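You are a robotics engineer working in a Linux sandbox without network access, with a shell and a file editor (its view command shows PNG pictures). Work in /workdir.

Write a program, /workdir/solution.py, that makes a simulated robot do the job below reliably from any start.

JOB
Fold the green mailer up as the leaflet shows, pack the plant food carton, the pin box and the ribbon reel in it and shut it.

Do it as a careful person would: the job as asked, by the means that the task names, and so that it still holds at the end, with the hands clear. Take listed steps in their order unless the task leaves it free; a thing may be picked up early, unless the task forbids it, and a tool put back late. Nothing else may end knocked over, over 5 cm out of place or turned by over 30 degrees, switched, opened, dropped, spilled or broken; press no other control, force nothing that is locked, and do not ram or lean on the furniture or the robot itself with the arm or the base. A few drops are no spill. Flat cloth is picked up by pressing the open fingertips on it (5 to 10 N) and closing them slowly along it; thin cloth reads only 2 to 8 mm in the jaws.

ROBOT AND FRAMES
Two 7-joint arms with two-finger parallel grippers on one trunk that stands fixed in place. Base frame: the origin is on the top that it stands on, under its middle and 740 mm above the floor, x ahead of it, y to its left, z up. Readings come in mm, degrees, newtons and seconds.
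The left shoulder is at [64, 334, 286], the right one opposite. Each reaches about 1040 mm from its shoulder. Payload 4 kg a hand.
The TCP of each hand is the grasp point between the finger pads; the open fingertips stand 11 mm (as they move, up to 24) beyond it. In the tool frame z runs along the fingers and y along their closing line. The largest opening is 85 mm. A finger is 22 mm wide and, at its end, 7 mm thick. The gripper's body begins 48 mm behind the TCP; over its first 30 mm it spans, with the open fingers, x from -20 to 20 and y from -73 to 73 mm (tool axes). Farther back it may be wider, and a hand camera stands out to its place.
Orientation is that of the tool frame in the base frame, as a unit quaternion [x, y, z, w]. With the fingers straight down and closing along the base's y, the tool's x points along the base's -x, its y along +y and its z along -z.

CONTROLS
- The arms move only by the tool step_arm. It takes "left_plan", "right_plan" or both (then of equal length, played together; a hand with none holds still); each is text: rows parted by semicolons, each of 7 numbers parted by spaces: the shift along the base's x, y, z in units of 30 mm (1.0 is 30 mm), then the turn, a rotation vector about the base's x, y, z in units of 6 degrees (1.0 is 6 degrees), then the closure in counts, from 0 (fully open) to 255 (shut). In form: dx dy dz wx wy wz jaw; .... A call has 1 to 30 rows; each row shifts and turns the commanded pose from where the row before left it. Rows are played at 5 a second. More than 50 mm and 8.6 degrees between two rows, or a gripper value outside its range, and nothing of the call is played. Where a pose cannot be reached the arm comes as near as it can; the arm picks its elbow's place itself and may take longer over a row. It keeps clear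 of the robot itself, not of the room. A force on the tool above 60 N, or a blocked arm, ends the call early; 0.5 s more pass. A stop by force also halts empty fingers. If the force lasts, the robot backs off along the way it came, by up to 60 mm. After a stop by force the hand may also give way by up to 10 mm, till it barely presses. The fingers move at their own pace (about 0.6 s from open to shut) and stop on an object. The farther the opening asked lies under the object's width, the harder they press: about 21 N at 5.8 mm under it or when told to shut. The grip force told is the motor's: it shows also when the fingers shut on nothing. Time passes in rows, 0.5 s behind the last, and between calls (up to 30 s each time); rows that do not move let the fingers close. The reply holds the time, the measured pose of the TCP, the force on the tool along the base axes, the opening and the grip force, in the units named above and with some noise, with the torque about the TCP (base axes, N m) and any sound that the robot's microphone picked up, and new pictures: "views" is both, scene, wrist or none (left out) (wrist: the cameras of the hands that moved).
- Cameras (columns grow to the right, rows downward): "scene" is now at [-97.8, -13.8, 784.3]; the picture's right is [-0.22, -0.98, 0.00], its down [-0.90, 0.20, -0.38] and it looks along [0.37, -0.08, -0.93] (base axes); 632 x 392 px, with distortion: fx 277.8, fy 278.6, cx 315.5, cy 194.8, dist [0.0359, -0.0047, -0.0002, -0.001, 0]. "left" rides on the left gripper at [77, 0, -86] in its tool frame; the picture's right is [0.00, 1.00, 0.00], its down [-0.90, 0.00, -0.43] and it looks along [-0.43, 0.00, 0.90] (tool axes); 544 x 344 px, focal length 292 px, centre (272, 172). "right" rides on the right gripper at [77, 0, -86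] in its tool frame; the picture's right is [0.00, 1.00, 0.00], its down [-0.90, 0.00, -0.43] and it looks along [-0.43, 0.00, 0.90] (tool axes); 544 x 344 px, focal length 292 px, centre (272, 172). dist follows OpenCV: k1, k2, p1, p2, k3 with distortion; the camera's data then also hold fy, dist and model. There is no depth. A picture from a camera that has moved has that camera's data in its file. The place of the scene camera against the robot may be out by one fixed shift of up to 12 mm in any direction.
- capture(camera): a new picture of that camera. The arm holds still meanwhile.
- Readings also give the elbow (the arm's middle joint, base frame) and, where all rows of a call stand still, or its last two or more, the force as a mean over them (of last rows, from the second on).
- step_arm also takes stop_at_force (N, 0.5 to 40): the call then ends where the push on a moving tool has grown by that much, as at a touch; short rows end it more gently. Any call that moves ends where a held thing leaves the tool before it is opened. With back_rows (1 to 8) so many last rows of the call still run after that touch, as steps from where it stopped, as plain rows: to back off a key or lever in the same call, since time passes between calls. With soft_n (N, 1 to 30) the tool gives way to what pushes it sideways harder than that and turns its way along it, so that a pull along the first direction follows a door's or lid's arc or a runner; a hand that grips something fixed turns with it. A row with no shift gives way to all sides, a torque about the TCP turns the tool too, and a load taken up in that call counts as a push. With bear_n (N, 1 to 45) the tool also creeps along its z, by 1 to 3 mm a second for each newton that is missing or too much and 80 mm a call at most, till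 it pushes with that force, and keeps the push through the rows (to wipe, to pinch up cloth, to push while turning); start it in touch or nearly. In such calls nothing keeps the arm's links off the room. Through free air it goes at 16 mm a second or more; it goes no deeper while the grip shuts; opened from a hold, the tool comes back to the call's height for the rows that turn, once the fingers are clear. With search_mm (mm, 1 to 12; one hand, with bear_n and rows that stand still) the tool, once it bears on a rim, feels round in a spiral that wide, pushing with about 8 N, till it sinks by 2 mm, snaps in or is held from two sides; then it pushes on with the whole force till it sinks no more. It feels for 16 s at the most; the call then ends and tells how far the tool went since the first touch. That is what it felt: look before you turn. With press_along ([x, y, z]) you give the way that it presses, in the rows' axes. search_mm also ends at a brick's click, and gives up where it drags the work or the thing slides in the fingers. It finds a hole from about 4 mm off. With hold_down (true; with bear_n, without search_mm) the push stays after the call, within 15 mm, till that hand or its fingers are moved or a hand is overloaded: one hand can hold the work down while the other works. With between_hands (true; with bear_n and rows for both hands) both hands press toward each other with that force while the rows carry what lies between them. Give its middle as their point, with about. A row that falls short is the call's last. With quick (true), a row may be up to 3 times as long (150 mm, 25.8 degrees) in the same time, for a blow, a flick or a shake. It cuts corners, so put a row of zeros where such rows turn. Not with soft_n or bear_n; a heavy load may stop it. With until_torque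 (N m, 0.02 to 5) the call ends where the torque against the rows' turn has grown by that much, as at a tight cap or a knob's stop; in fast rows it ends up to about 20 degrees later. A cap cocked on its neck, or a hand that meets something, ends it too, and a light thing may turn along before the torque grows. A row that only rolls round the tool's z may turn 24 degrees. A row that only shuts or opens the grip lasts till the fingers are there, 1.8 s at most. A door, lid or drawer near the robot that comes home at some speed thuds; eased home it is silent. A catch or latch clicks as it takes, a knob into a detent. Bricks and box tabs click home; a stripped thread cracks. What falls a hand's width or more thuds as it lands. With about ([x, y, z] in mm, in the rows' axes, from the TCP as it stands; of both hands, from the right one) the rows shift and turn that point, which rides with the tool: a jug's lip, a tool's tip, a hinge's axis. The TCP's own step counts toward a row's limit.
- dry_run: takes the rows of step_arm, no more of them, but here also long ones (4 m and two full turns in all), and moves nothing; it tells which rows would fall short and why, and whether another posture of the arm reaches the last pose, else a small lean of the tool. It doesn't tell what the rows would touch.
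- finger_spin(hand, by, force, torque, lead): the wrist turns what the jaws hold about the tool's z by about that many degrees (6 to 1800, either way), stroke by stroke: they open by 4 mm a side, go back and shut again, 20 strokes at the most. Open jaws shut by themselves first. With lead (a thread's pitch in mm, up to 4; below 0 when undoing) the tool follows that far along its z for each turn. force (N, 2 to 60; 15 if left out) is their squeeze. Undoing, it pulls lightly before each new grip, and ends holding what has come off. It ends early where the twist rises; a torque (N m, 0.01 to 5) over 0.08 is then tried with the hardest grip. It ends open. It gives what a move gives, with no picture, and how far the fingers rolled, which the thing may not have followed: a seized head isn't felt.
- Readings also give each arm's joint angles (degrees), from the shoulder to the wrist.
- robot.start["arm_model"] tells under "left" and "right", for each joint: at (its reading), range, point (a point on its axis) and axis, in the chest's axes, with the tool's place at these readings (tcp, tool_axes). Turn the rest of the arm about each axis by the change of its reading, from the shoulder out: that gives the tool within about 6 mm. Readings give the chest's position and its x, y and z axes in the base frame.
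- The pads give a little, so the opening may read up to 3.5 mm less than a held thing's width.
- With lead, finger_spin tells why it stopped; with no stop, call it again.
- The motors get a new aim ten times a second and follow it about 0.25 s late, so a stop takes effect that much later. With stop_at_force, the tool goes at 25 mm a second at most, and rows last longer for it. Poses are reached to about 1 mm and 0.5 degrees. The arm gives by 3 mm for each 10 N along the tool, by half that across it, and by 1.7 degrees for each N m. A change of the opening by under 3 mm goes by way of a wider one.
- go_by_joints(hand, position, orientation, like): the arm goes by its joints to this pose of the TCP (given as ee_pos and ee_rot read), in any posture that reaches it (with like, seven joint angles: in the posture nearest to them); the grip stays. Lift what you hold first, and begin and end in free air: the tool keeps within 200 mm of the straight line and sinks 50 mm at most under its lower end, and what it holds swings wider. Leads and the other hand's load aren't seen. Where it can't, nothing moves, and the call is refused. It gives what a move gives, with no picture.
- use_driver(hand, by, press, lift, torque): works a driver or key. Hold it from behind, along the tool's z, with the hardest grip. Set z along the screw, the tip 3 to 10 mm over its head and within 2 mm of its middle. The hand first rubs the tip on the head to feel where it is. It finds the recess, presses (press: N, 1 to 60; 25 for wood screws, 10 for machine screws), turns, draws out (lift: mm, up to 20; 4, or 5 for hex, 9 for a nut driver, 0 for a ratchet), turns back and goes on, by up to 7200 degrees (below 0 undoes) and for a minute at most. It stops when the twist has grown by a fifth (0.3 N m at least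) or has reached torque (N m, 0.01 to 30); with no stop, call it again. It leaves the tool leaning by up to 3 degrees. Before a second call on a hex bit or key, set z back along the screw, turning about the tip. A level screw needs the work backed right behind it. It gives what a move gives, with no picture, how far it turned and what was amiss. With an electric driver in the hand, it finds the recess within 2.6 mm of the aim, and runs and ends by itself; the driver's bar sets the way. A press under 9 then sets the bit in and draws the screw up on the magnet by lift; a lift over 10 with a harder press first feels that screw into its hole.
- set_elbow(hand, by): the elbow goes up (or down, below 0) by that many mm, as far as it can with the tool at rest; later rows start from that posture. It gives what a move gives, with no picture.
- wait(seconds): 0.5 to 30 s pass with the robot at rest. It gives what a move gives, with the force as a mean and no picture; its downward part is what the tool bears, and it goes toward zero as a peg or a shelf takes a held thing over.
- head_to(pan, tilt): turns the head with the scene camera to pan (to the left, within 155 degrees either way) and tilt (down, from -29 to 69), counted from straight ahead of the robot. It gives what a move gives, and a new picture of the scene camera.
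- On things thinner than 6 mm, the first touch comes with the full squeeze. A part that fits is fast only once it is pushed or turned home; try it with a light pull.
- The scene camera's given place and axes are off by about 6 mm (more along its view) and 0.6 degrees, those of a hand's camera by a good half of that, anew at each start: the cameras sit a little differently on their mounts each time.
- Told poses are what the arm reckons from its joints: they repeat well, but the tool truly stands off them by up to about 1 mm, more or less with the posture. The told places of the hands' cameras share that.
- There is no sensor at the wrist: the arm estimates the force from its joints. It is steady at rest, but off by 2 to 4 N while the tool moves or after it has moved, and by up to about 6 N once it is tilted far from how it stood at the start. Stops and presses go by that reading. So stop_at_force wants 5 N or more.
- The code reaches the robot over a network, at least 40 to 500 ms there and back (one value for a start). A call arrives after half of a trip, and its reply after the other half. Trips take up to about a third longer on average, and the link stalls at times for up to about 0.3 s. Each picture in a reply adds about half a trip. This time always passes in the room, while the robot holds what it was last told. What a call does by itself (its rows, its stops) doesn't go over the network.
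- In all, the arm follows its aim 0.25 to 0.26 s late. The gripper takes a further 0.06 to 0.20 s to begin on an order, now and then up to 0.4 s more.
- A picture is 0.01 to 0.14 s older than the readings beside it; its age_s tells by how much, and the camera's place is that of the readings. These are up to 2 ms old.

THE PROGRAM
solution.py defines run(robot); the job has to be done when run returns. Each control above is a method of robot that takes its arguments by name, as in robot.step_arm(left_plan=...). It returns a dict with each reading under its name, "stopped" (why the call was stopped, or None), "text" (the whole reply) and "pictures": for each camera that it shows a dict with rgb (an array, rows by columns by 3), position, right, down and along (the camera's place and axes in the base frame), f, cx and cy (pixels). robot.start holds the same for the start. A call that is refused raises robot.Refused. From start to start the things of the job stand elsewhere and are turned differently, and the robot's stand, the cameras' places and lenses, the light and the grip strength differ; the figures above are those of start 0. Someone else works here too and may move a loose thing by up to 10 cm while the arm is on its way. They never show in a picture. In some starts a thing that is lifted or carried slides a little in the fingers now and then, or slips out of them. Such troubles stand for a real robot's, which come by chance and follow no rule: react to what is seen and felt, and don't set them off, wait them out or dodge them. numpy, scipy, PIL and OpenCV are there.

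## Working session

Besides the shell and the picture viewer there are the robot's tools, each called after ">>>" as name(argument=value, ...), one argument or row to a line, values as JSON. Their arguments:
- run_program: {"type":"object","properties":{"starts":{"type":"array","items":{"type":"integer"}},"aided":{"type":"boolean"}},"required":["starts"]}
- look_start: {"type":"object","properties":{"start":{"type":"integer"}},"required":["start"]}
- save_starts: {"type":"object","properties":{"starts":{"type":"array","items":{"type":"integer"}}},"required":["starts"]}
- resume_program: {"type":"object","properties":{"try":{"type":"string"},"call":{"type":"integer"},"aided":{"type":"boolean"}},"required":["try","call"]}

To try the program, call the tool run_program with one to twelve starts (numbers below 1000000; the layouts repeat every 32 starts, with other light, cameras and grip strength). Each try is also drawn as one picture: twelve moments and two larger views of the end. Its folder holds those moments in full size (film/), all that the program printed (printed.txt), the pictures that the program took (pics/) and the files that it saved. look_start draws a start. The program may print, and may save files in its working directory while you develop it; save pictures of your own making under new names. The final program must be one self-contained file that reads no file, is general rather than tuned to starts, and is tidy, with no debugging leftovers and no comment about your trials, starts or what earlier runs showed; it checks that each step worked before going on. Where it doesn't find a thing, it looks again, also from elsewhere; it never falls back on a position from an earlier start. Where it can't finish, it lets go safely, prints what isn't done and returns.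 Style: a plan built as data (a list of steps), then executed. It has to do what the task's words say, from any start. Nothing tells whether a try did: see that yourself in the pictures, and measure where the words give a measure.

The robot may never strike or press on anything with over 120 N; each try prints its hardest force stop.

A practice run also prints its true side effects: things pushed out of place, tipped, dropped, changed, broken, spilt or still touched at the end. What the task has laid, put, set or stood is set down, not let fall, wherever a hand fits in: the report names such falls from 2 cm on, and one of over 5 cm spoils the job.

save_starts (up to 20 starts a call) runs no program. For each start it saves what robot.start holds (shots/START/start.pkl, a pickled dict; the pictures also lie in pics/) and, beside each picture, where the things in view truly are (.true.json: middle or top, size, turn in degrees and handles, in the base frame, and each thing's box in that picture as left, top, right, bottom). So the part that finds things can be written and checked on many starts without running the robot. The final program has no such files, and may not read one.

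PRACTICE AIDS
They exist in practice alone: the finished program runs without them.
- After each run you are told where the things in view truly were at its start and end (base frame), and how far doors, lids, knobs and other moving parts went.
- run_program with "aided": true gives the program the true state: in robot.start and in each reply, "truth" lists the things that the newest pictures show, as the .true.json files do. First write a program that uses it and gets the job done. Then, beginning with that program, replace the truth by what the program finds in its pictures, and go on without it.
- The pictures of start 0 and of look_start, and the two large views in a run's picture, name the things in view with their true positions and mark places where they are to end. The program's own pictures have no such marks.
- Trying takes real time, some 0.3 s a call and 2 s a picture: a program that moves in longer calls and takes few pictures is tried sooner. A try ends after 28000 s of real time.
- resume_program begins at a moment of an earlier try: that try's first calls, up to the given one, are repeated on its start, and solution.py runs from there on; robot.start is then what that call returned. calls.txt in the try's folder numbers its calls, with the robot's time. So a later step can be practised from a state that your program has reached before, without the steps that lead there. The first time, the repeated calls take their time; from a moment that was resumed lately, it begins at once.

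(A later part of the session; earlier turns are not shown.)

```bash
cd /workdir; ls; ls my my/src; cat my/src/a_base.py my/src/b_arm.py
```

```text
cmd.txt
log.txt
my
pics
runs
shots
solution.py
start0
my:
a.png
b.png
chk.sh
col.py
d1.py
e1.py
e2.py
e3.py
fake.py
geom.py
last.sh
lay.py
lib0.py
mk.sh
ops0.py
ortho.py
sheet.py
src
t1.py
t2.py
t3.py
tab.py

my/src:
a_base.py
b_arm.py
c_model.py
d_vision.py
e_moves.py
"""Fold the green mailer, pack the carton, the pin box and the reel in it, and shut it.

Lengths are in mm, angles in degrees and forces in newtons. The mailer's own frame has
its origin under the middle of its floor, Y toward the lid and Z up. The mailer is worked
on with its lid toward the robot, so side +1 (its +X) is the left hand's and side -1 the
right hand's; a hand is named by its side.
"""
import itertools
from collections import namedtuple

import cv2
import numpy as np
from scipy import ndimage, sparse
from scipy.sparse.csgraph import dijkstra
from scipy.spatial import cKDTree
from scipy.spatial.transform import Rotation

HAND = {1: "left", -1: "right"}
UP = np.array([0.0, 0.0, 1.0])


class Trouble(Exception):
    """A step cannot go on as planned."""


# ---------------------------------------------------------------- geometry

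def vec(*values):
    return np.array(values, float)


def norm(v):
    return np.linalg.norm(v, axis=-1)


def unit(v):
    v = np.asarray(v, float)
    return v / np.maximum(norm(v), 1e-9)[..., None]


def dot(a, b):
    return np.sum(a * b, axis=-1)


def sind(angle):
    return np.sin(np.radians(angle))


def cosd(angle):
    return np.cos(np.radians(angle))


def bearing(y, x):
    return np.degrees(np.arctan2(y, x))


def wrap(angle, period=360):
    return (angle + period / 2) % period - period / 2


def turn(rotation_vector):
    return Rotation.from_rotvec(rotation_vector, degrees=True).as_matrix()


def turn_between(old, new):
    return Rotation.from_matrix(new @ old.T).as_rotvec(degrees=True)


def about_z(angle):
    return np.array([[cosd(angle), -sind(angle), 0], [sind(angle), cosd(angle), 0], [0, 0, 1]])


def apply(rotations, points):
    return np.einsum("...ij,...j->...i", rotations, points)


def to_base(place, points):
    """Base coordinates of points given in a frame that lies at place = (x, y, yaw)."""
    return np.asarray(points, float) @ about_z(place[2]).T + vec(place[0], place[1], 0)


def to_local(place, points):
    return (np.asarray(points, float) - vec(place[0], place[1], 0)) @ about_z(place[2])


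def shortfall(value, least):
    return np.maximum(least - value, 0)


class Way(namedtuple("Way", "tip axes width rows squeeze", defaults=(0, 1, False))):
    """A waypoint: the point between the fingers' ends, the tool's axes (as columns), the
    opening, the least number of rows to get there, and whether the jaws are told to shut."""

    @property
    def tcp(self):
        return self.tip - self.axes[:, 2] * finger_overhang(self.width)

    def but(self, **changes):
        return self._replace(**{"rows": 1, **changes})

    def shifted(self, x=0.0, y=0.0, z=0.0, **changes):
        return self.but(tip=self.tip + vec(x, y, z), **changes)

    def backed(self, distance, **changes):
        return self.but(tip=self.tip - distance * self.axes[:, 2], **changes)

    def at(self, place):
        return self._replace(tip=to_base(place, self.tip), axes=about_z(place[2]) @ self.axes)

    def seen_from(self, place):
        return self._replace(tip=to_local(place, self.tip), axes=about_z(-place[2]) @ self.axes)


def finger_overhang(width):
    """How far the fingers' ends stand beyond the TCP at this opening."""
    return np.sqrt(57.15 ** 2 - (np.clip(width, 0, 85) / 2 - 5) ** 2) - 32.1


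def hanging(camera_bearing):
    """Axes of a tool that points straight down and has its camera toward this bearing."""
    return about_z(camera_bearing) @ np.diag([1.0, -1.0, -1.0])


def leaning(front=0.0, side=0.0, camera_bearing=-90.0):
    """Tool axes in the mailer's frame; the wrist leans toward its front and its +X."""
    return turn([0, side, 0]) @ turn([front, 0, 0]) @ hanging(camera_bearing)


# ---------------------------------------------------------------- the robot's body

SHOULDER = {side: vec(60, 330 * side, 285.6) for side in HAND}
UPPER_ARM, FOREARM, WRIST_TO_TCP = 420.8, 314.3, 309.4
MAST = np.array([(0, 0, 25, 54), (0, 0, 70, 48), (32, 0, 108, 48)]
                + [(25 - 0.24 * z, 0, z, 28) for z in range(150, 700, 35)], float)
PEDESTAL = {side: np.array([(60, 330 * side, z, 52) for z in range(30, 320, 40)], float)
            for side in HAND}
TRUNK = np.vstack([MAST, *PEDESTAL.values()])


def gap(balls, others):
    """The least clearance between two sets of balls (x, y, z, radius), for each pose."""
    a, b = balls[..., :, None, :], others[..., None, :, :]
    return (norm(a[..., :3] - b[..., :3]) - a[..., 3] - b[..., 3]).min(axis=(-1, -2))


class Arm:
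    """One arm, elbow up, at each of some waypoints."""

    # Balls in the tool's frame: x, y, z, radius, and how y follows half the opening.
    GRIPPER = np.array(
        [(0, k * y, z, r, k * follows) for k in (1, -1) for y, z, r, follows in
         ((4, 8, 12, 1), (7, -9, 14, 1), (18, -29, 18, 1), (34, -46, 20, 0.5), (48, -66, 22, 0))]
        + [(0, 0, -60, 28, 0), (72, 0, -98, 26, 0), (55, 25, -165, 25, 0), (55, -25, -165, 25, 0)]
        + [(0, 0, -z, 42, 0) for z in range(105, 316, 35)], float)
    LOAD = np.array([(x, 0, 8, 26, 0) for x in (-32, 32)], float)

    def __init__(self, side, ways, elbow=None):
        self.side = side
        self.shape = np.vstack([self.GRIPPER, self.LOAD]) if ways[0].squeeze else self.GRIPPER
        self.axes = np.array([way.axes for way in ways])
        self.width = np.array([way.width for way in ways], float)
        self.along = self.axes[:, :, 2]
        self.tcp = np.array([way.tip for way in ways]) - self.along * finger_overhang(self.width)[:, None]
        self.wrist = self.tcp - WRIST_TO_TCP * self.along
        self.span = norm(self.wrist - SHOULDER[side])
        out = unit(self.wrist - SHOULDER[side])
        up = unit(UP - out * out[:, 2:])
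        self.plane = np.cross(up, out)
        cos = np.clip((UPPER_ARM ** 2 + self.span ** 2 - FOREARM ** 2)
                      / (2 * UPPER_ARM * self.span), -1, 1)[:, None]
        self.elbow = SHOULDER[side] + UPPER_ARM * (cos * out + np.sqrt(1 - cos ** 2) * up)
        if elbow is not None:
            self.elbow[:] = elbow

    def hand_balls(self):
        local = np.repeat(self.shape[None, :, :4], len(self.tcp), axis=0)
        local[:, :, 1] += self.shape[:, 4] * self.width[:, None] / 2
        local[:, :, :3] = self.tcp[:, None] + local[:, :, :3] @ self.axes.transpose(0, 2, 1)
        return local

    def balls(self):
        links = np.concatenate([np.linspace(self.wrist, self.elbow, 8, axis=1),
                                np.linspace(self.elbow, SHOULDER[self.side], 9, axis=1)], axis=1)
        links = np.concatenate([links, np.full(links.shape[:2] + (1,), 48.0)], axis=2)
        return np.concatenate([self.hand_balls(), links], axis=1)

    def strain(self):
        """Zero where the pose is within reach and clear of the trunk, else by how much it is not."""
        fore = unit(self.wrist - self.elbow)
        hinge = unit(np.cross(fore, self.along))
        bend = np.degrees(np.arccos(np.clip(dot(fore, self.along), -1, 1)))
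        twist = bearing(dot(np.cross(self.plane, hinge), fore), dot(self.plane, hinge))
        camera = self.axes[:, :, 0]
        roll = bearing(dot(hinge, camera), dot(np.cross(self.along, hinge), camera))
        return (shortfall(self.span, 255) + shortfall(715, self.span)
                + shortfall(norm((self.wrist - SHOULDER[self.side])[:, :2]), 150)
                + shortfall(bend, 10) + shortfall(112, bend)
                + shortfall(100, abs(twist)) + shortfall(155, abs(roll))
                + shortfall(gap(self.hand_balls(), TRUNK), 5))


def to_polar(side, way):
    """The wrist's bearing, distance and height from the shoulder, the tool's lean and its roll."""
    wrist = way.tip - (WRIST_TO_TCP + 20) * way.axes[:, 2] - SHOULDER[side]
    azimuth = bearing(wrist[1], wrist[0])
    axes = about_z(-azimuth) @ way.axes
    lean = unit(np.cross(axes[:, 2], UP)) * np.degrees(np.arccos(np.clip(-axes[2, 2], -1, 1)))
    camera = turn(-lean) @ axes[:, 0]
    return vec(azimuth, norm(wrist[:2]), way.tip[2], lean[0], lean[1], bearing(camera[1], camera[0]))


def from_polar(side, polar, like):
    azimuth, distance, height, lean_x, lean_y, roll = polar
    axes = about_z(azimuth) @ turn([lean_x, lean_y, 0]) @ hanging(roll)
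    tip = SHOULDER[side] + distance * vec(cosd(azimuth), sind(azimuth), 0) + (WRIST_TO_TCP + 20) * axes[:, 2]
    return like.but(tip=vec(tip[0], tip[1], height), axes=axes)


class Rig:
    """Plays waypoints (base frame) on the robot and keeps track of where each hand is aimed."""

    ROW_MM, ROW_DEGREES, MAX_ROWS = 30.0, 7.0, 30
    NEWTONS_PER_MM = 2.6

    def __init__(self, robot):
        self.robot = robot
        self.reply = robot.start
        self.aim = {side: self.measured(side) for side in HAND}
        self.clicks = 0

    def reading(self, side, name):
        return np.array(self.reply[f"{HAND[side]}_{name}"], float)

    def measured(self, side):
        axes = Rotation.from_quat(self.reading(side, "ee_rot")).as_matrix()
        width = float(np.clip(self.reading(side, "grip_width"), 0, 85))
        return Way(self.reading(side, "ee_pos") + axes[:, 2] * finger_overhang(width), axes, width)

    def body(self, side):
        return Arm(side, [self.measured(side)], self.reading(side, "elbow")).balls()[0]

    def resync(self, side):
        """Take the measured pose for the aim; the jaws keep their order."""
        now, aim = self.measured(side), self.aim[side]
        self.aim[side] = aim.but(tip=now.tcp + now.axes[:, 2] * finger_overhang(aim.width), axes=now.axes)

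    def call(self, control, **arguments):
        try:
            reply = getattr(self.robot, control)(**arguments)
        except self.robot.Refused as refusal:
            raise Trouble(f"{control} was refused: {refusal}") from refusal
        self.reply = {**self.reply, **reply}
        self.clicks += str(reply.get("heard")).count("click")
        return reply

    def rows(self, start, ways, pace):
        """The waypoints cut into steps that fit a row."""
        steps = []
        for way in ways:
            shift, rotation = way.tcp - start.tcp, turn_between(start.axes, way.axes)
            count = max(way.rows, int(np.ceil(max(norm(shift) / (self.ROW_MM * pace),
                                                  norm(rotation) / min(self.ROW_DEGREES * pace, 8.3)))))
            for part in np.arange(1, count + 1) / count:
                axes = turn(rotation * part) @ start.axes
                width = start.width + (way.width - start.width) * part
                tip = start.tcp + shift * part + axes[:, 2] * finger_overhang(width)
                steps.append(Way(tip, axes, width, 1, way.squeeze))
            start = way
        return steps

    def plan_text(self, side, steps):
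        rows = []
        for last, step in zip([self.aim[side]] + steps, steps):
            numbers = [*(step.tcp - last.tcp) / 30, *turn_between(last.axes, step.axes) / 6]
            jaw = 255 if step.squeeze else np.clip(255 - 3 * step.width, 0, 255)
            rows.append(" ".join(f"{number:.4f}" for number in numbers) + f" {jaw:.0f}")
        return ";".join(rows)

    def move(self, paths, pace=1.0, touch=None):
        """Move the hands along paths = {side: waypoints}. With touch (a force), stop where
        something is met. Gives whether the move ran to its end."""
        steps = {side: self.rows(self.aim[side], ways, pace) for side, ways in paths.items()}
        count = max(map(len, steps.values()))
        steps = {side: rows + rows[-1:] * (count - len(rows)) for side, rows in steps.items()}
        for first in range(0, count, self.MAX_ROWS):
            part = {side: rows[first:first + self.MAX_ROWS] for side, rows in steps.items()}
            plans = {f"{HAND[side]}_plan": self.plan_text(side, rows) for side, rows in part.items()}
            reply = self.call("step_arm", **plans, **({"stop_at_force": touch} if touch else {}))
            self.aim.update({side: rows[-1] for side, rows in part.items()})
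            if reply["stopped"]:
                left_over = {side: rows[first:] for side, rows in steps.items()}
                return self.after_stop(reply["stopped"], left_over, pace, touch)
            if any("out of reach" in key for key in reply):
                for side in paths:
                    self.resync(side)
                raise Trouble("a pose was out of reach")
        return True

    def after_stop(self, reason, steps, pace, touch):
        """A stop takes both hands' aims back to where they are. Card that slips out from
        between open fingers is no reason to halt, so such a move is played to its end."""
        resting = {side: [aim] for side, aim in self.aim.items() if side not in steps}
        for side in HAND:
            self.resync(side)
        if "left the tool" in reason and not any(self.aim[side].squeeze for side in HAND):
            row = int(reason.split("row ")[1].split()[0]) if "row " in reason else self.MAX_ROWS
            rest = {side: rows[min(row, len(rows)) - 1:] for side, rows in steps.items()}
            return self.move({**resting, **rest}, pace * 1.02, touch)
        if touch and "limit" not in reason and "left the tool" not in reason:
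            return False
        raise Trouble(reason)

    def press(self, side, force):
        """Bear down with this force on what the hand rests on."""
        for _ in range(3):
            missing = force - self.reading(side, "wrist_force")[2]
            if abs(missing) < 4:
                return
            sink = np.clip(missing / self.NEWTONS_PER_MM, -5, 5)
            self.move({side: [self.aim[side].shifted(z=-sink, rows=2)]})
```

```bash
cd /workdir; cat my/src/c_model.py my/src/d_vision.py
```

```text
# ---------------------------------------------------------------- the things' shapes

UNKNOWN, TABLE, GREEN, YELLOW, PURPLE, PINK, FLOOR, CLUTTER = range(8)

Panel = namedtuple("Panel", "parent hinge out outline")


def part(side, name):
    return f"{HAND[side]} {name}"


def mirrored(*half):
    return list(half) + [(-x, y) for x, y in reversed(half)]


def side_panels(s):
    """The panels on one side, as they lie in the flat blank."""
    def strip(x0, x1, y0, y1):
        return [(x0, -y0), (x1, -y1), (x1, y1), (x0, y0)]

    ear = [(90, 59.5), (140, 59.5), (140, 107), (118, 121), (90, 123)]
    wing = [(82, 129), (102, 134), (122, 149), (141, 173), (141, 205), (82, 227)]
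    panels = {
        "front ear": ("front wall", 90, [(x, -y) for x, y in ear]),
        "back ear": ("back wall", 90, ear),
        "outer wall": ("floor", 93.2, strip(93.2, 162.2, 56.5, 56.5)),
        "wall top": (part(s, "outer wall"), 162.2, strip(162.2, 169.2, 52.5, 52.5)),
        "inner wall": (part(s, "wall top"), 169.2, strip(169.2, 235, 52.5, 50)),
        "wing": ("lid", 82, wing)}
    return {part(s, name): Panel(parent, (s * x, 0), (s, 0), [(s * u, v) for u, v in outline])
            for name, (parent, x, outline) in panels.items()}


PANELS = {
    "floor": Panel(None, (0, 0), (0, 1), mirrored((93.2, -56.5), (93.2, 56.5))),
    "front wall": Panel("floor", (0, -56.5), (0, -1), mirrored((90, -125.5), (90, -56.5))),
    "back wall": Panel("floor", (0, 56.5), (0, 1), mirrored((90, 56.5), (90, 125.6))),
    "lid": Panel("back wall", (0, 125.6), (0, 1), mirrored((82, 125.6), (82, 235.2))),
    "tuck": Panel("lid", (0, 235.2), (0, 1), mirrored((77, 235.2), (77, 281), (72, 292), (61, 297))),
    **side_panels(1), **side_panels(-1)}
INDEX = {name: i for i, name in enumerate(PANELS)}


class Blank:
    """Tables of the flat blank: its hinges, the bounds of its panels, and points on edges and faces."""

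    def __init__(self):
        self.hinges = np.array([(*panel.hinge, 1.5) for panel in PANELS.values()])
        self.axes = np.cross([(*panel.out, 0) for panel in PANELS.values()], UP)
        self.carried_by = np.eye(len(PANELS), dtype=bool)
        self.bounds = np.tile(vec(0, 0, 1e3), (len(PANELS), 8, 1))
        edges = []
        for i, panel in enumerate(PANELS.values()):
            if panel.parent:
                self.carried_by[i] |= self.carried_by[INDEX[panel.parent]]
            corners = np.array(panel.outline, float)
            for k, (a, b) in enumerate(zip(corners, np.roll(corners, -1, axis=0))):
                out = unit(vec(b[1] - a[1], a[0] - b[0]))
                out *= np.sign(out @ (a - corners.mean(axis=0)))
                self.bounds[i, k] = (*out, out @ a)
                count = int(norm(b - a) / 7.5)
                edges += [(i, *(a + (b - a) * (n + 0.5) / count), 1.5, *out, 0) for n in range(count)]
        edges = np.array(edges)
        self.edge_panel, self.edge_point, self.edge_out = edges[:, 0].astype(int), edges[:, 1:4], edges[:, 4:]
        self.edge_is_cut = self.depth(self.edge_point + self.edge_out).max(axis=1) < 0
        grid = np.mgrid[-230:231:20, -117:297:18, 3:4].reshape(3, -1).T.astype(float)
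        self.face_point = grid[self.depth(grid).max(axis=1) >= 0]
        self.face_panel = self.depth(self.face_point).argmax(axis=1)

    def depth(self, points):
        """How far each point lies within each panel; points may be given for each panel."""
        points = points.reshape(len(points), -1, 1, 3)
        return (self.bounds[..., 2] - points[..., 0] * self.bounds[..., 0]
                - points[..., 1] * self.bounds[..., 1]).min(axis=-1)

    def margin(self, points):
        """How far each point lies within the blank's outline (below 0: outside it)."""
        distance = norm(points[:, None, :2] - self.edge_point[self.edge_is_cut, :2]).min(axis=1)
        return np.where(self.depth(points).max(axis=1) >= 0, distance, -distance)


BLANK = Blank()


class Mailer:
    """Where the mailer lies, how far each crease is folded, and how sure each of those angles is."""

    def __init__(self):
        self.place = np.zeros(3)
        self.angles = np.zeros(len(PANELS))
        self.doubt = np.full(len(PANELS), 0.3)
        self.doubt[INDEX["floor"]] = 0.01

    def __getitem__(self, name):
        return self.angles[INDEX[name]]

    def expect(self, name, angle, doubt=5.0):
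        self.angles[INDEX[name]], self.doubt[INDEX[name]] = angle, doubt

    def frames(self):
        """Each panel's rotation and shift, from the flat blank into the base frame."""
        folds = turn(BLANK.axes * self.angles[:, None])
        rotations, shifts = [about_z(self.place[2])], [vec(*self.place[:2], 0)]
        for panel, fold, hinge in list(zip(PANELS.values(), folds, BLANK.hinges))[1:]:
            rotation, shift = rotations[INDEX[panel.parent]], shifts[INDEX[panel.parent]]
            rotations.append(rotation @ fold)
            shifts.append(shift + rotation @ (hinge - fold @ hinge))
        return np.array(rotations), np.array(shifts)

    def surface(self):
        rotations, shifts = self.frames()
        return apply(rotations[BLANK.face_panel], BLANK.face_point) + shifts[BLANK.face_panel]


def range_to_card(frames, eye, points):
    """How far from the eye the ray through each point first meets a panel."""
    rotations, shifts = frames
    origin = apply(rotations.transpose(0, 2, 1), eye - shifts)
    rays = np.einsum("pji,nj->npi", rotations, unit(points - eye))
    reach = (1.5 - origin[:, 2]) / np.where(abs(rays[..., 2]) < 1e-6, 1e-6, rays[..., 2])
    hit = (reach > 0) & (BLANK.depth(origin + rays * reach[..., None]) > -0.5)
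    return np.where(hit, reach, np.inf).min(axis=1)


class Good(namedtuple("Good", "name colour length width")):
    """One of the things to pack. Its frame lies under its middle, X along its length."""

    HEIGHT = 16.0

    @property
    def is_round(self):
        return self.length == self.width

    def rim(self):
        """Points round the coloured part of its top, and their outward directions."""
        if self.is_round:
            out = np.array([about_z(angle)[:, 0] for angle in range(0, 360, 12)])
            return 0.42 * self.width * out + self.HEIGHT * UP, out
        half = vec(self.length, self.width, 0) / 2
        sides = [(about_z(angle), t) for angle in range(0, 360, 90) for t in np.linspace(-0.85, 0.85, 9)]
        return (np.array([axes @ vec(1, t, 0) * half for axes, t in sides]) + self.HEIGHT * UP,
                np.array([axes[:, 0] for axes, _ in sides]))

    def top(self):
        return np.vstack([self.rim()[0] * vec(k, k, 1) for k in (0.45, 0.7, 0.92)])


GOODS = (Good("plant food carton", YELLOW, 100, 50), Good("pin box", PURPLE, 85, 45),
         Good("ribbon reel", PINK, 54, 54))


# ---------------------------------------------------------------- seeing

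BEIGE = np.float32([200, 178, 138])

# For each colour, a mix of the channels that is high on it and nought on the table and in its shadows.
TINT = {GREEN: (-0.645, 1, -0.355), YELLOW: (0.33, 0.4, -1), PURPLE: (0.645, -1, 0.355), PINK: (0.645, -1, 0.355)}


def table_colour(rgb):
    hue, saturation, value = cv2.split(cv2.cvtColor(rgb / 255, cv2.COLOR_RGB2HSV))
    beige = (hue > 24) & (hue < 64) & (saturation > 0.15) & (saturation < 0.42) & (value > 0.45)
    if beige.sum() < 500:
        return BEIGE
    return np.median(rgb[beige & (value > 0.75 * np.percentile(value[beige], 90))], axis=0)


def colour_labels(rgb):
    """What each pixel shows, in a picture that is balanced so that the table is BEIGE."""
    hue, saturation, value = cv2.split(cv2.cvtColor(rgb / BEIGE[0], cv2.COLOR_RGB2HSV))
    labels = np.full(hue.shape, UNKNOWN, np.uint8)
    labels[(saturation < 0.3) & (value < 0.62)] = FLOOR
    labels[(saturation < 0.19) & (value > 0.8)] = CLUTTER
    labels[(hue > 10) & (hue < 35) & (saturation > 0.48) & (value > 0.3)] = CLUTTER
    labels[(hue > 26) & (hue < 62) & (saturation > 0.22) & (saturation < 0.41) & (value > 0.66)] = TABLE
    labels[(hue > 35) & (hue < 62) & (saturation > np.interp(value, [0.5, 0.9], [0.65, 0.42])) & (value > 0.45)] = YELLOW
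    labels[(hue > 90) & (hue < 162) & (saturation > 0.2) & (value > 0.15)] = GREEN
    labels[(hue > 250) & (hue < 316) & (saturation > 0.2) & (value > 0.25)] = PURPLE
    labels[((hue > 322) | (hue < 4)) & (saturation > 0.24) & (value > 0.4)] = PINK
    return labels


class View:
    """One picture. Its mount (a shift and a small turn, in the camera's axes) corrects the
    camera's told place; the array is shared by all pictures of that camera."""

    def __init__(self, camera, picture, mount, body):
        self.camera, self.mount, self.body = camera, mount, body
        self.told_eye = np.array(picture["position"], float)
        self.told_axes = np.array([picture["right"], picture["down"], picture["along"]], float)
        self.focal = vec(picture["f"], picture.get("fy", picture["f"]))
        self.centre = vec(picture["cx"], picture["cy"])
        self.distortion = picture.get("dist", np.zeros(5))
        rgb = cv2.GaussianBlur(np.asarray(picture["rgb"], np.float32), (0, 0), 0.7)
        self.rgb = rgb * (BEIGE / table_colour(rgb))
        self.labels = colour_labels(self.rgb)
        self.size = vec(rgb.shape[1], rgb.shape[0])

    @property
    def eye(self):
        return self.told_eye + self.mount[:3] @ self.told_axes

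    @property
    def axes(self):
        return turn(self.mount[3:]).T @ self.told_axes

    def project(self, points):
        """Pixels of base points; those that cannot be in the picture come far outside it."""
        local = (points - self.eye) @ self.axes.T
        x, y = np.moveaxis(local[..., :2] / np.maximum(local[..., 2:], 1.0), -1, 0)
        k1, k2, p1, p2, k3 = self.distortion
        r2 = x * x + y * y
        radial = 1 + r2 * (k1 + r2 * (k2 + r2 * k3))
        bent = np.stack([x * radial + 2 * p1 * x * y + p2 * (r2 + 2 * x * x),
                         y * radial + 2 * p2 * x * y + p1 * (r2 + 2 * y * y)], axis=-1)
        return np.where((r2 < 3)[..., None], bent * self.focal + self.centre, -1e3)

    def within(self, pixels, border=0):
        return ((pixels >= border) & (pixels <= self.size - 1 - border)).all(axis=-1)

    def label_at(self, points):
        pixels = self.project(points)
        column, row = np.moveaxis(np.clip(np.rint(pixels), 0, self.size - 1).astype(int), -1, 0)
        return np.where(self.within(pixels), self.labels[row, column], UNKNOWN)

    def hidden(self, points, margin=0.0):
        """Whether the robot stands between the camera and each point."""
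        balls = self.body[norm(self.body[:, :3] - self.eye) > self.body[:, 3] + 15]
        centres = balls[:, :3] - self.eye
        radii = balls[:, 3] + margin * np.minimum(norm(centres) / 300, 1)
        along = unit(points - self.eye) @ centres.T
        between = (along > 0) & (along < norm(points - self.eye)[..., None] + radii / 2)
        return (between & (dot(centres, centres) - along ** 2 < radii ** 2)).any(axis=-1)

    def colour_ends(self, colour, points, out, reach):
        """Look along out, within reach mm of each point, for where a colour ends. Gives the
        pixels per mm there, how many mm farther out it ends, and whether an end was found."""
        if not len(points):
            return np.zeros(0), np.zeros(0), np.zeros(0, bool)
        pixels = self.project(points)
        outward = self.project(points + out) - pixels
        scale = norm(outward)
        window = np.clip(reach * scale, 1.5, 30)
        steps = np.arange(-np.ceil(window.max()) - 3, np.ceil(window.max()) + 3.1, 0.5)
        lines = np.float32(pixels[:, None] + steps[:, None] * unit(outward)[:, None])
        profile = cv2.remap(self.rgb, lines, None, cv2.INTER_LINEAR, borderMode=cv2.BORDER_REPLICATE) @ TINT[colour]
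        inner, outer, offset = profile[:, 2:-8], profile[:, 8:-2], abs(steps[5:-5]) / window[:, None]
        score = np.where(offset <= 1, (inner - 1.8 * np.maximum(outer, 0)) * (1 - 0.4 * offset), 0)
        near = score.argmax(axis=1)[:, None] + np.arange(10)
        fall = np.take_along_axis(-np.diff(profile, axis=1), near, axis=1)
        fall = np.maximum(fall - 0.4 * fall.max(axis=1, keepdims=True), 1e-6)
        shift = dot(fall, steps[near] + 0.25) / fall.sum(axis=1)
        return scale, shift / scale, (score.max(axis=1) > 8) & (abs(shift) <= window)


Edges = namedtuple("Edges", "panel point out scale shift found")


def visible_edges(view, frames, chosen):
    """Points of the mailer's edges at which green should end in this view: their panel,
    their place and their outward direction across the line of sight."""
    eye = view.eye
    panel, is_cut = BLANK.edge_panel[chosen], BLANK.edge_is_cut[chosen]
    rotations = frames[0][panel]
    middle = apply(rotations, BLANK.edge_point[chosen]) + frames[1][panel]
    in_plane = apply(rotations, BLANK.edge_out[chosen])
    face = rotations[:, :, 2] * np.sign(dot(eye - middle, rotations[:, :, 2]))[:, None]
    out = unit(np.cross(np.cross(face, in_plane), middle - eye))
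    out *= np.sign(dot(out, in_plane))[:, None]
    point = middle + 1.5 * np.where(is_cut[:, None], face, out)
    pixels = view.project(point)
    scale = norm(view.project(point + out) - pixels)
    keep = view.within(pixels, 6) & (dot(out, in_plane) > 0.2) & ~view.hidden(point, 3)
    panel, is_cut, face, point, out, scale = (a[keep] for a in (panel, is_cut, face, point, out, scale))
    if keep.any():
        in_front = range_to_card(frames, eye, point - out * (2 / scale)[:, None]) > norm(point - eye) - 8
        behind = range_to_card(frames, eye, point + out * (3 / scale + 1)[:, None])
        rim_shows = is_cut & (-3 * dot(face, out) * scale > 1.8) & (behind > norm(point - eye) - 8)
        keep = in_front & (np.isinf(behind) | rim_shows)
        panel, point, out = panel[keep], point[keep], out[keep]
    return panel, point, out


def match_edges(view, frames, reach, chosen=slice(None)):
    panel, point, out = visible_edges(view, frames, chosen)
    return Edges(panel, point, out, *view.colour_ends(GREEN, point, out, reach))


def edge_weights(scale, shift, reach):
    noise = np.hypot(0.6, 0.8 / scale)
    return noise ** -2.0 / (1 + (shift / np.maximum(noise, reach / 3)) ** 2) ** 2


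def fit_mailer(mailer, views, reaches=(14, 10, 7, 5, 4, 3, 3), calibrate=False):
    """Bring the mailer's place and creases (with calibrate, also the cameras' mounts) into
    line with the edges in the views. Gives the share of its edges that were found."""
    mounts = {view.camera: view.mount for view in views} if calibrate else {}
    expected = mailer.angles.copy()
    leeway = np.concatenate([vec(50, 50, 20), mailer.doubt]
                            + [vec(3, 3, 4, 0.3, 0.3, 0.3) * (2 if name == "scene" else 1) for name in mounts])
    for reach in reaches:
        frames = mailer.frames()
        axes, hinges = apply(frames[0], BLANK.axes), apply(frames[0], BLANK.hinges) + frames[1]
        normal = np.diag(leeway ** -2.0)
        pull = normal @ np.concatenate([np.zeros(3), expected - mailer.angles, *(-m for m in mounts.values())])
        found = []
        for view in views:
            edges = match_edges(view, frames, reach)
            found.extend(edges.found)
            panel, point, out, scale, shift, _ = (a[edges.found] for a in edges)
            lever = np.radians(dot(np.cross(axes, point[:, None] - hinges), out[:, None]))
            swing = np.radians(np.cross(point - frames[1][0], out)[:, 2:])
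            camera = -np.hstack([out @ view.told_axes.T,
                                 np.radians(np.cross(point - view.eye, out)) @ view.told_axes.T])
            slopes = np.hstack([out[:, :2], swing, lever * BLANK.carried_by[panel]]
                               + [camera * (name == view.camera) for name in mounts])
            weight = edge_weights(scale, shift, reach)
            normal += slopes.T @ (slopes * weight[:, None])
            pull += slopes.T @ (weight * shift)
        change = np.linalg.solve(normal, pull)
        mailer.place = mailer.place + change[:3]
        mailer.angles = mailer.angles + change[3:3 + len(PANELS)]
        for mount, step in zip(mounts.values(), change[3 + len(PANELS):].reshape(-1, 6)):
            mount += step
    return np.mean(found) if len(found) >= 20 else 0.0


def choose_angles(mailer, views, names, options):
    """Set some creases to those of the optional angles that the edges in the views bear out best."""
    creases = [INDEX[name] for name in names]
    chosen = BLANK.carried_by[BLANK.edge_panel][:, creases].any(axis=1)

    def support(angles):
        mailer.angles[creases] = angles
        matches = [match_edges(view, mailer.frames(), 4, chosen) for view in views]
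        return sum(dot(edges.found * np.exp(-(edges.shift / 4) ** 2) - 0.3, np.minimum(edges.scale, 1))
                   for edges in matches)

    mailer.angles[creases] = max(options, key=support)
    mailer.doubt[creases] = 5.0


def search_colour(views, colour, shape, centre, span, yaws):
    """The place, within span mm of a centre and at one of the yaws, where a shape's points cover most of a colour."""
    cell = 6
    levels, level = np.unique(np.rint(shape[:, 2] / 8) * 8, return_inverse=True)
    inner, rim = span // cell, int(norm(shape[:, :2]).max() / cell) + 1
    offsets = np.mgrid[-inner - rim:inner + rim + 1, -inner - rim:inner + rim + 1, 0:1][..., 0]
    ground = np.moveaxis(offsets, 0, -1) * cell + vec(*centre[:2], 0)
    worth = np.zeros(CLUTTER + 1, np.float32)
    worth[[colour, TABLE]] = 1, -1
    evidence = [sum(worth[view.label_at(ground + UP * z)] for view in views) for z in levels]
    size, best = 2 * inner + 1, []
    for yaw in yaws:
        cells = np.rint(shape @ about_z(yaw).T / cell).astype(int)[:, :2] + rim
        total = sum(evidence[k][i:i + size, j:j + size] for (i, j), k in zip(cells, level))
        total = cv2.GaussianBlur(total, (0, 0), 1.0)
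        peak = np.array(np.unravel_index(total.argmax(), total.shape))
        best.append((total.max(), *(centre[:2] + (peak - inner) * cell), yaw))
    return vec(*max(best)[1:])


def find_good(good, views, centre, span, base=0.0):
    """The place of a good that lies flat at this height within span mm of a centre, or None."""
    place = search_colour(views, good.colour, good.top() + UP * base, centre, span,
                          [0] if good.is_round else range(0, 180, 10))
    rim, rim_out = good.rim()
    for reach in (16, 12, 9, 6, 5, 5):
        normal, pull, found = np.diag(vec(30, 30, 30) ** -2), np.zeros(3), []
        for view in views:
            point, level_out = to_base(place, rim) + UP * base, rim_out @ about_z(place[2]).T
            if not good.is_round:
                point[dot(level_out, view.eye - point) > 0, 2] = base
            out = unit(np.cross(np.cross(UP, level_out), point - view.eye))
            out *= np.sign(dot(out, level_out))[:, None]
            keep = view.within(view.project(point), 6) & ~view.hidden(point)
            scale, shift, seen = view.colour_ends(good.colour, point[keep], out[keep], reach)
            slopes = np.hstack([out[:, :2], np.radians(np.cross(point - vec(*place[:2], 0), out)[:, 2:])])[keep]
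            weight = edge_weights(scale, shift, reach) * seen
            normal += slopes.T @ (slopes * weight[:, None])
            pull += slopes.T @ (weight * shift)
            found.append(seen.sum() / len(rim))
        place = place + np.linalg.solve(normal, pull)
    covered = max((view.label_at(to_base(place, good.top()) + UP * base) == good.colour).mean() for view in views)
    return place if max(found) > 0.6 and covered > 0.35 else None
```

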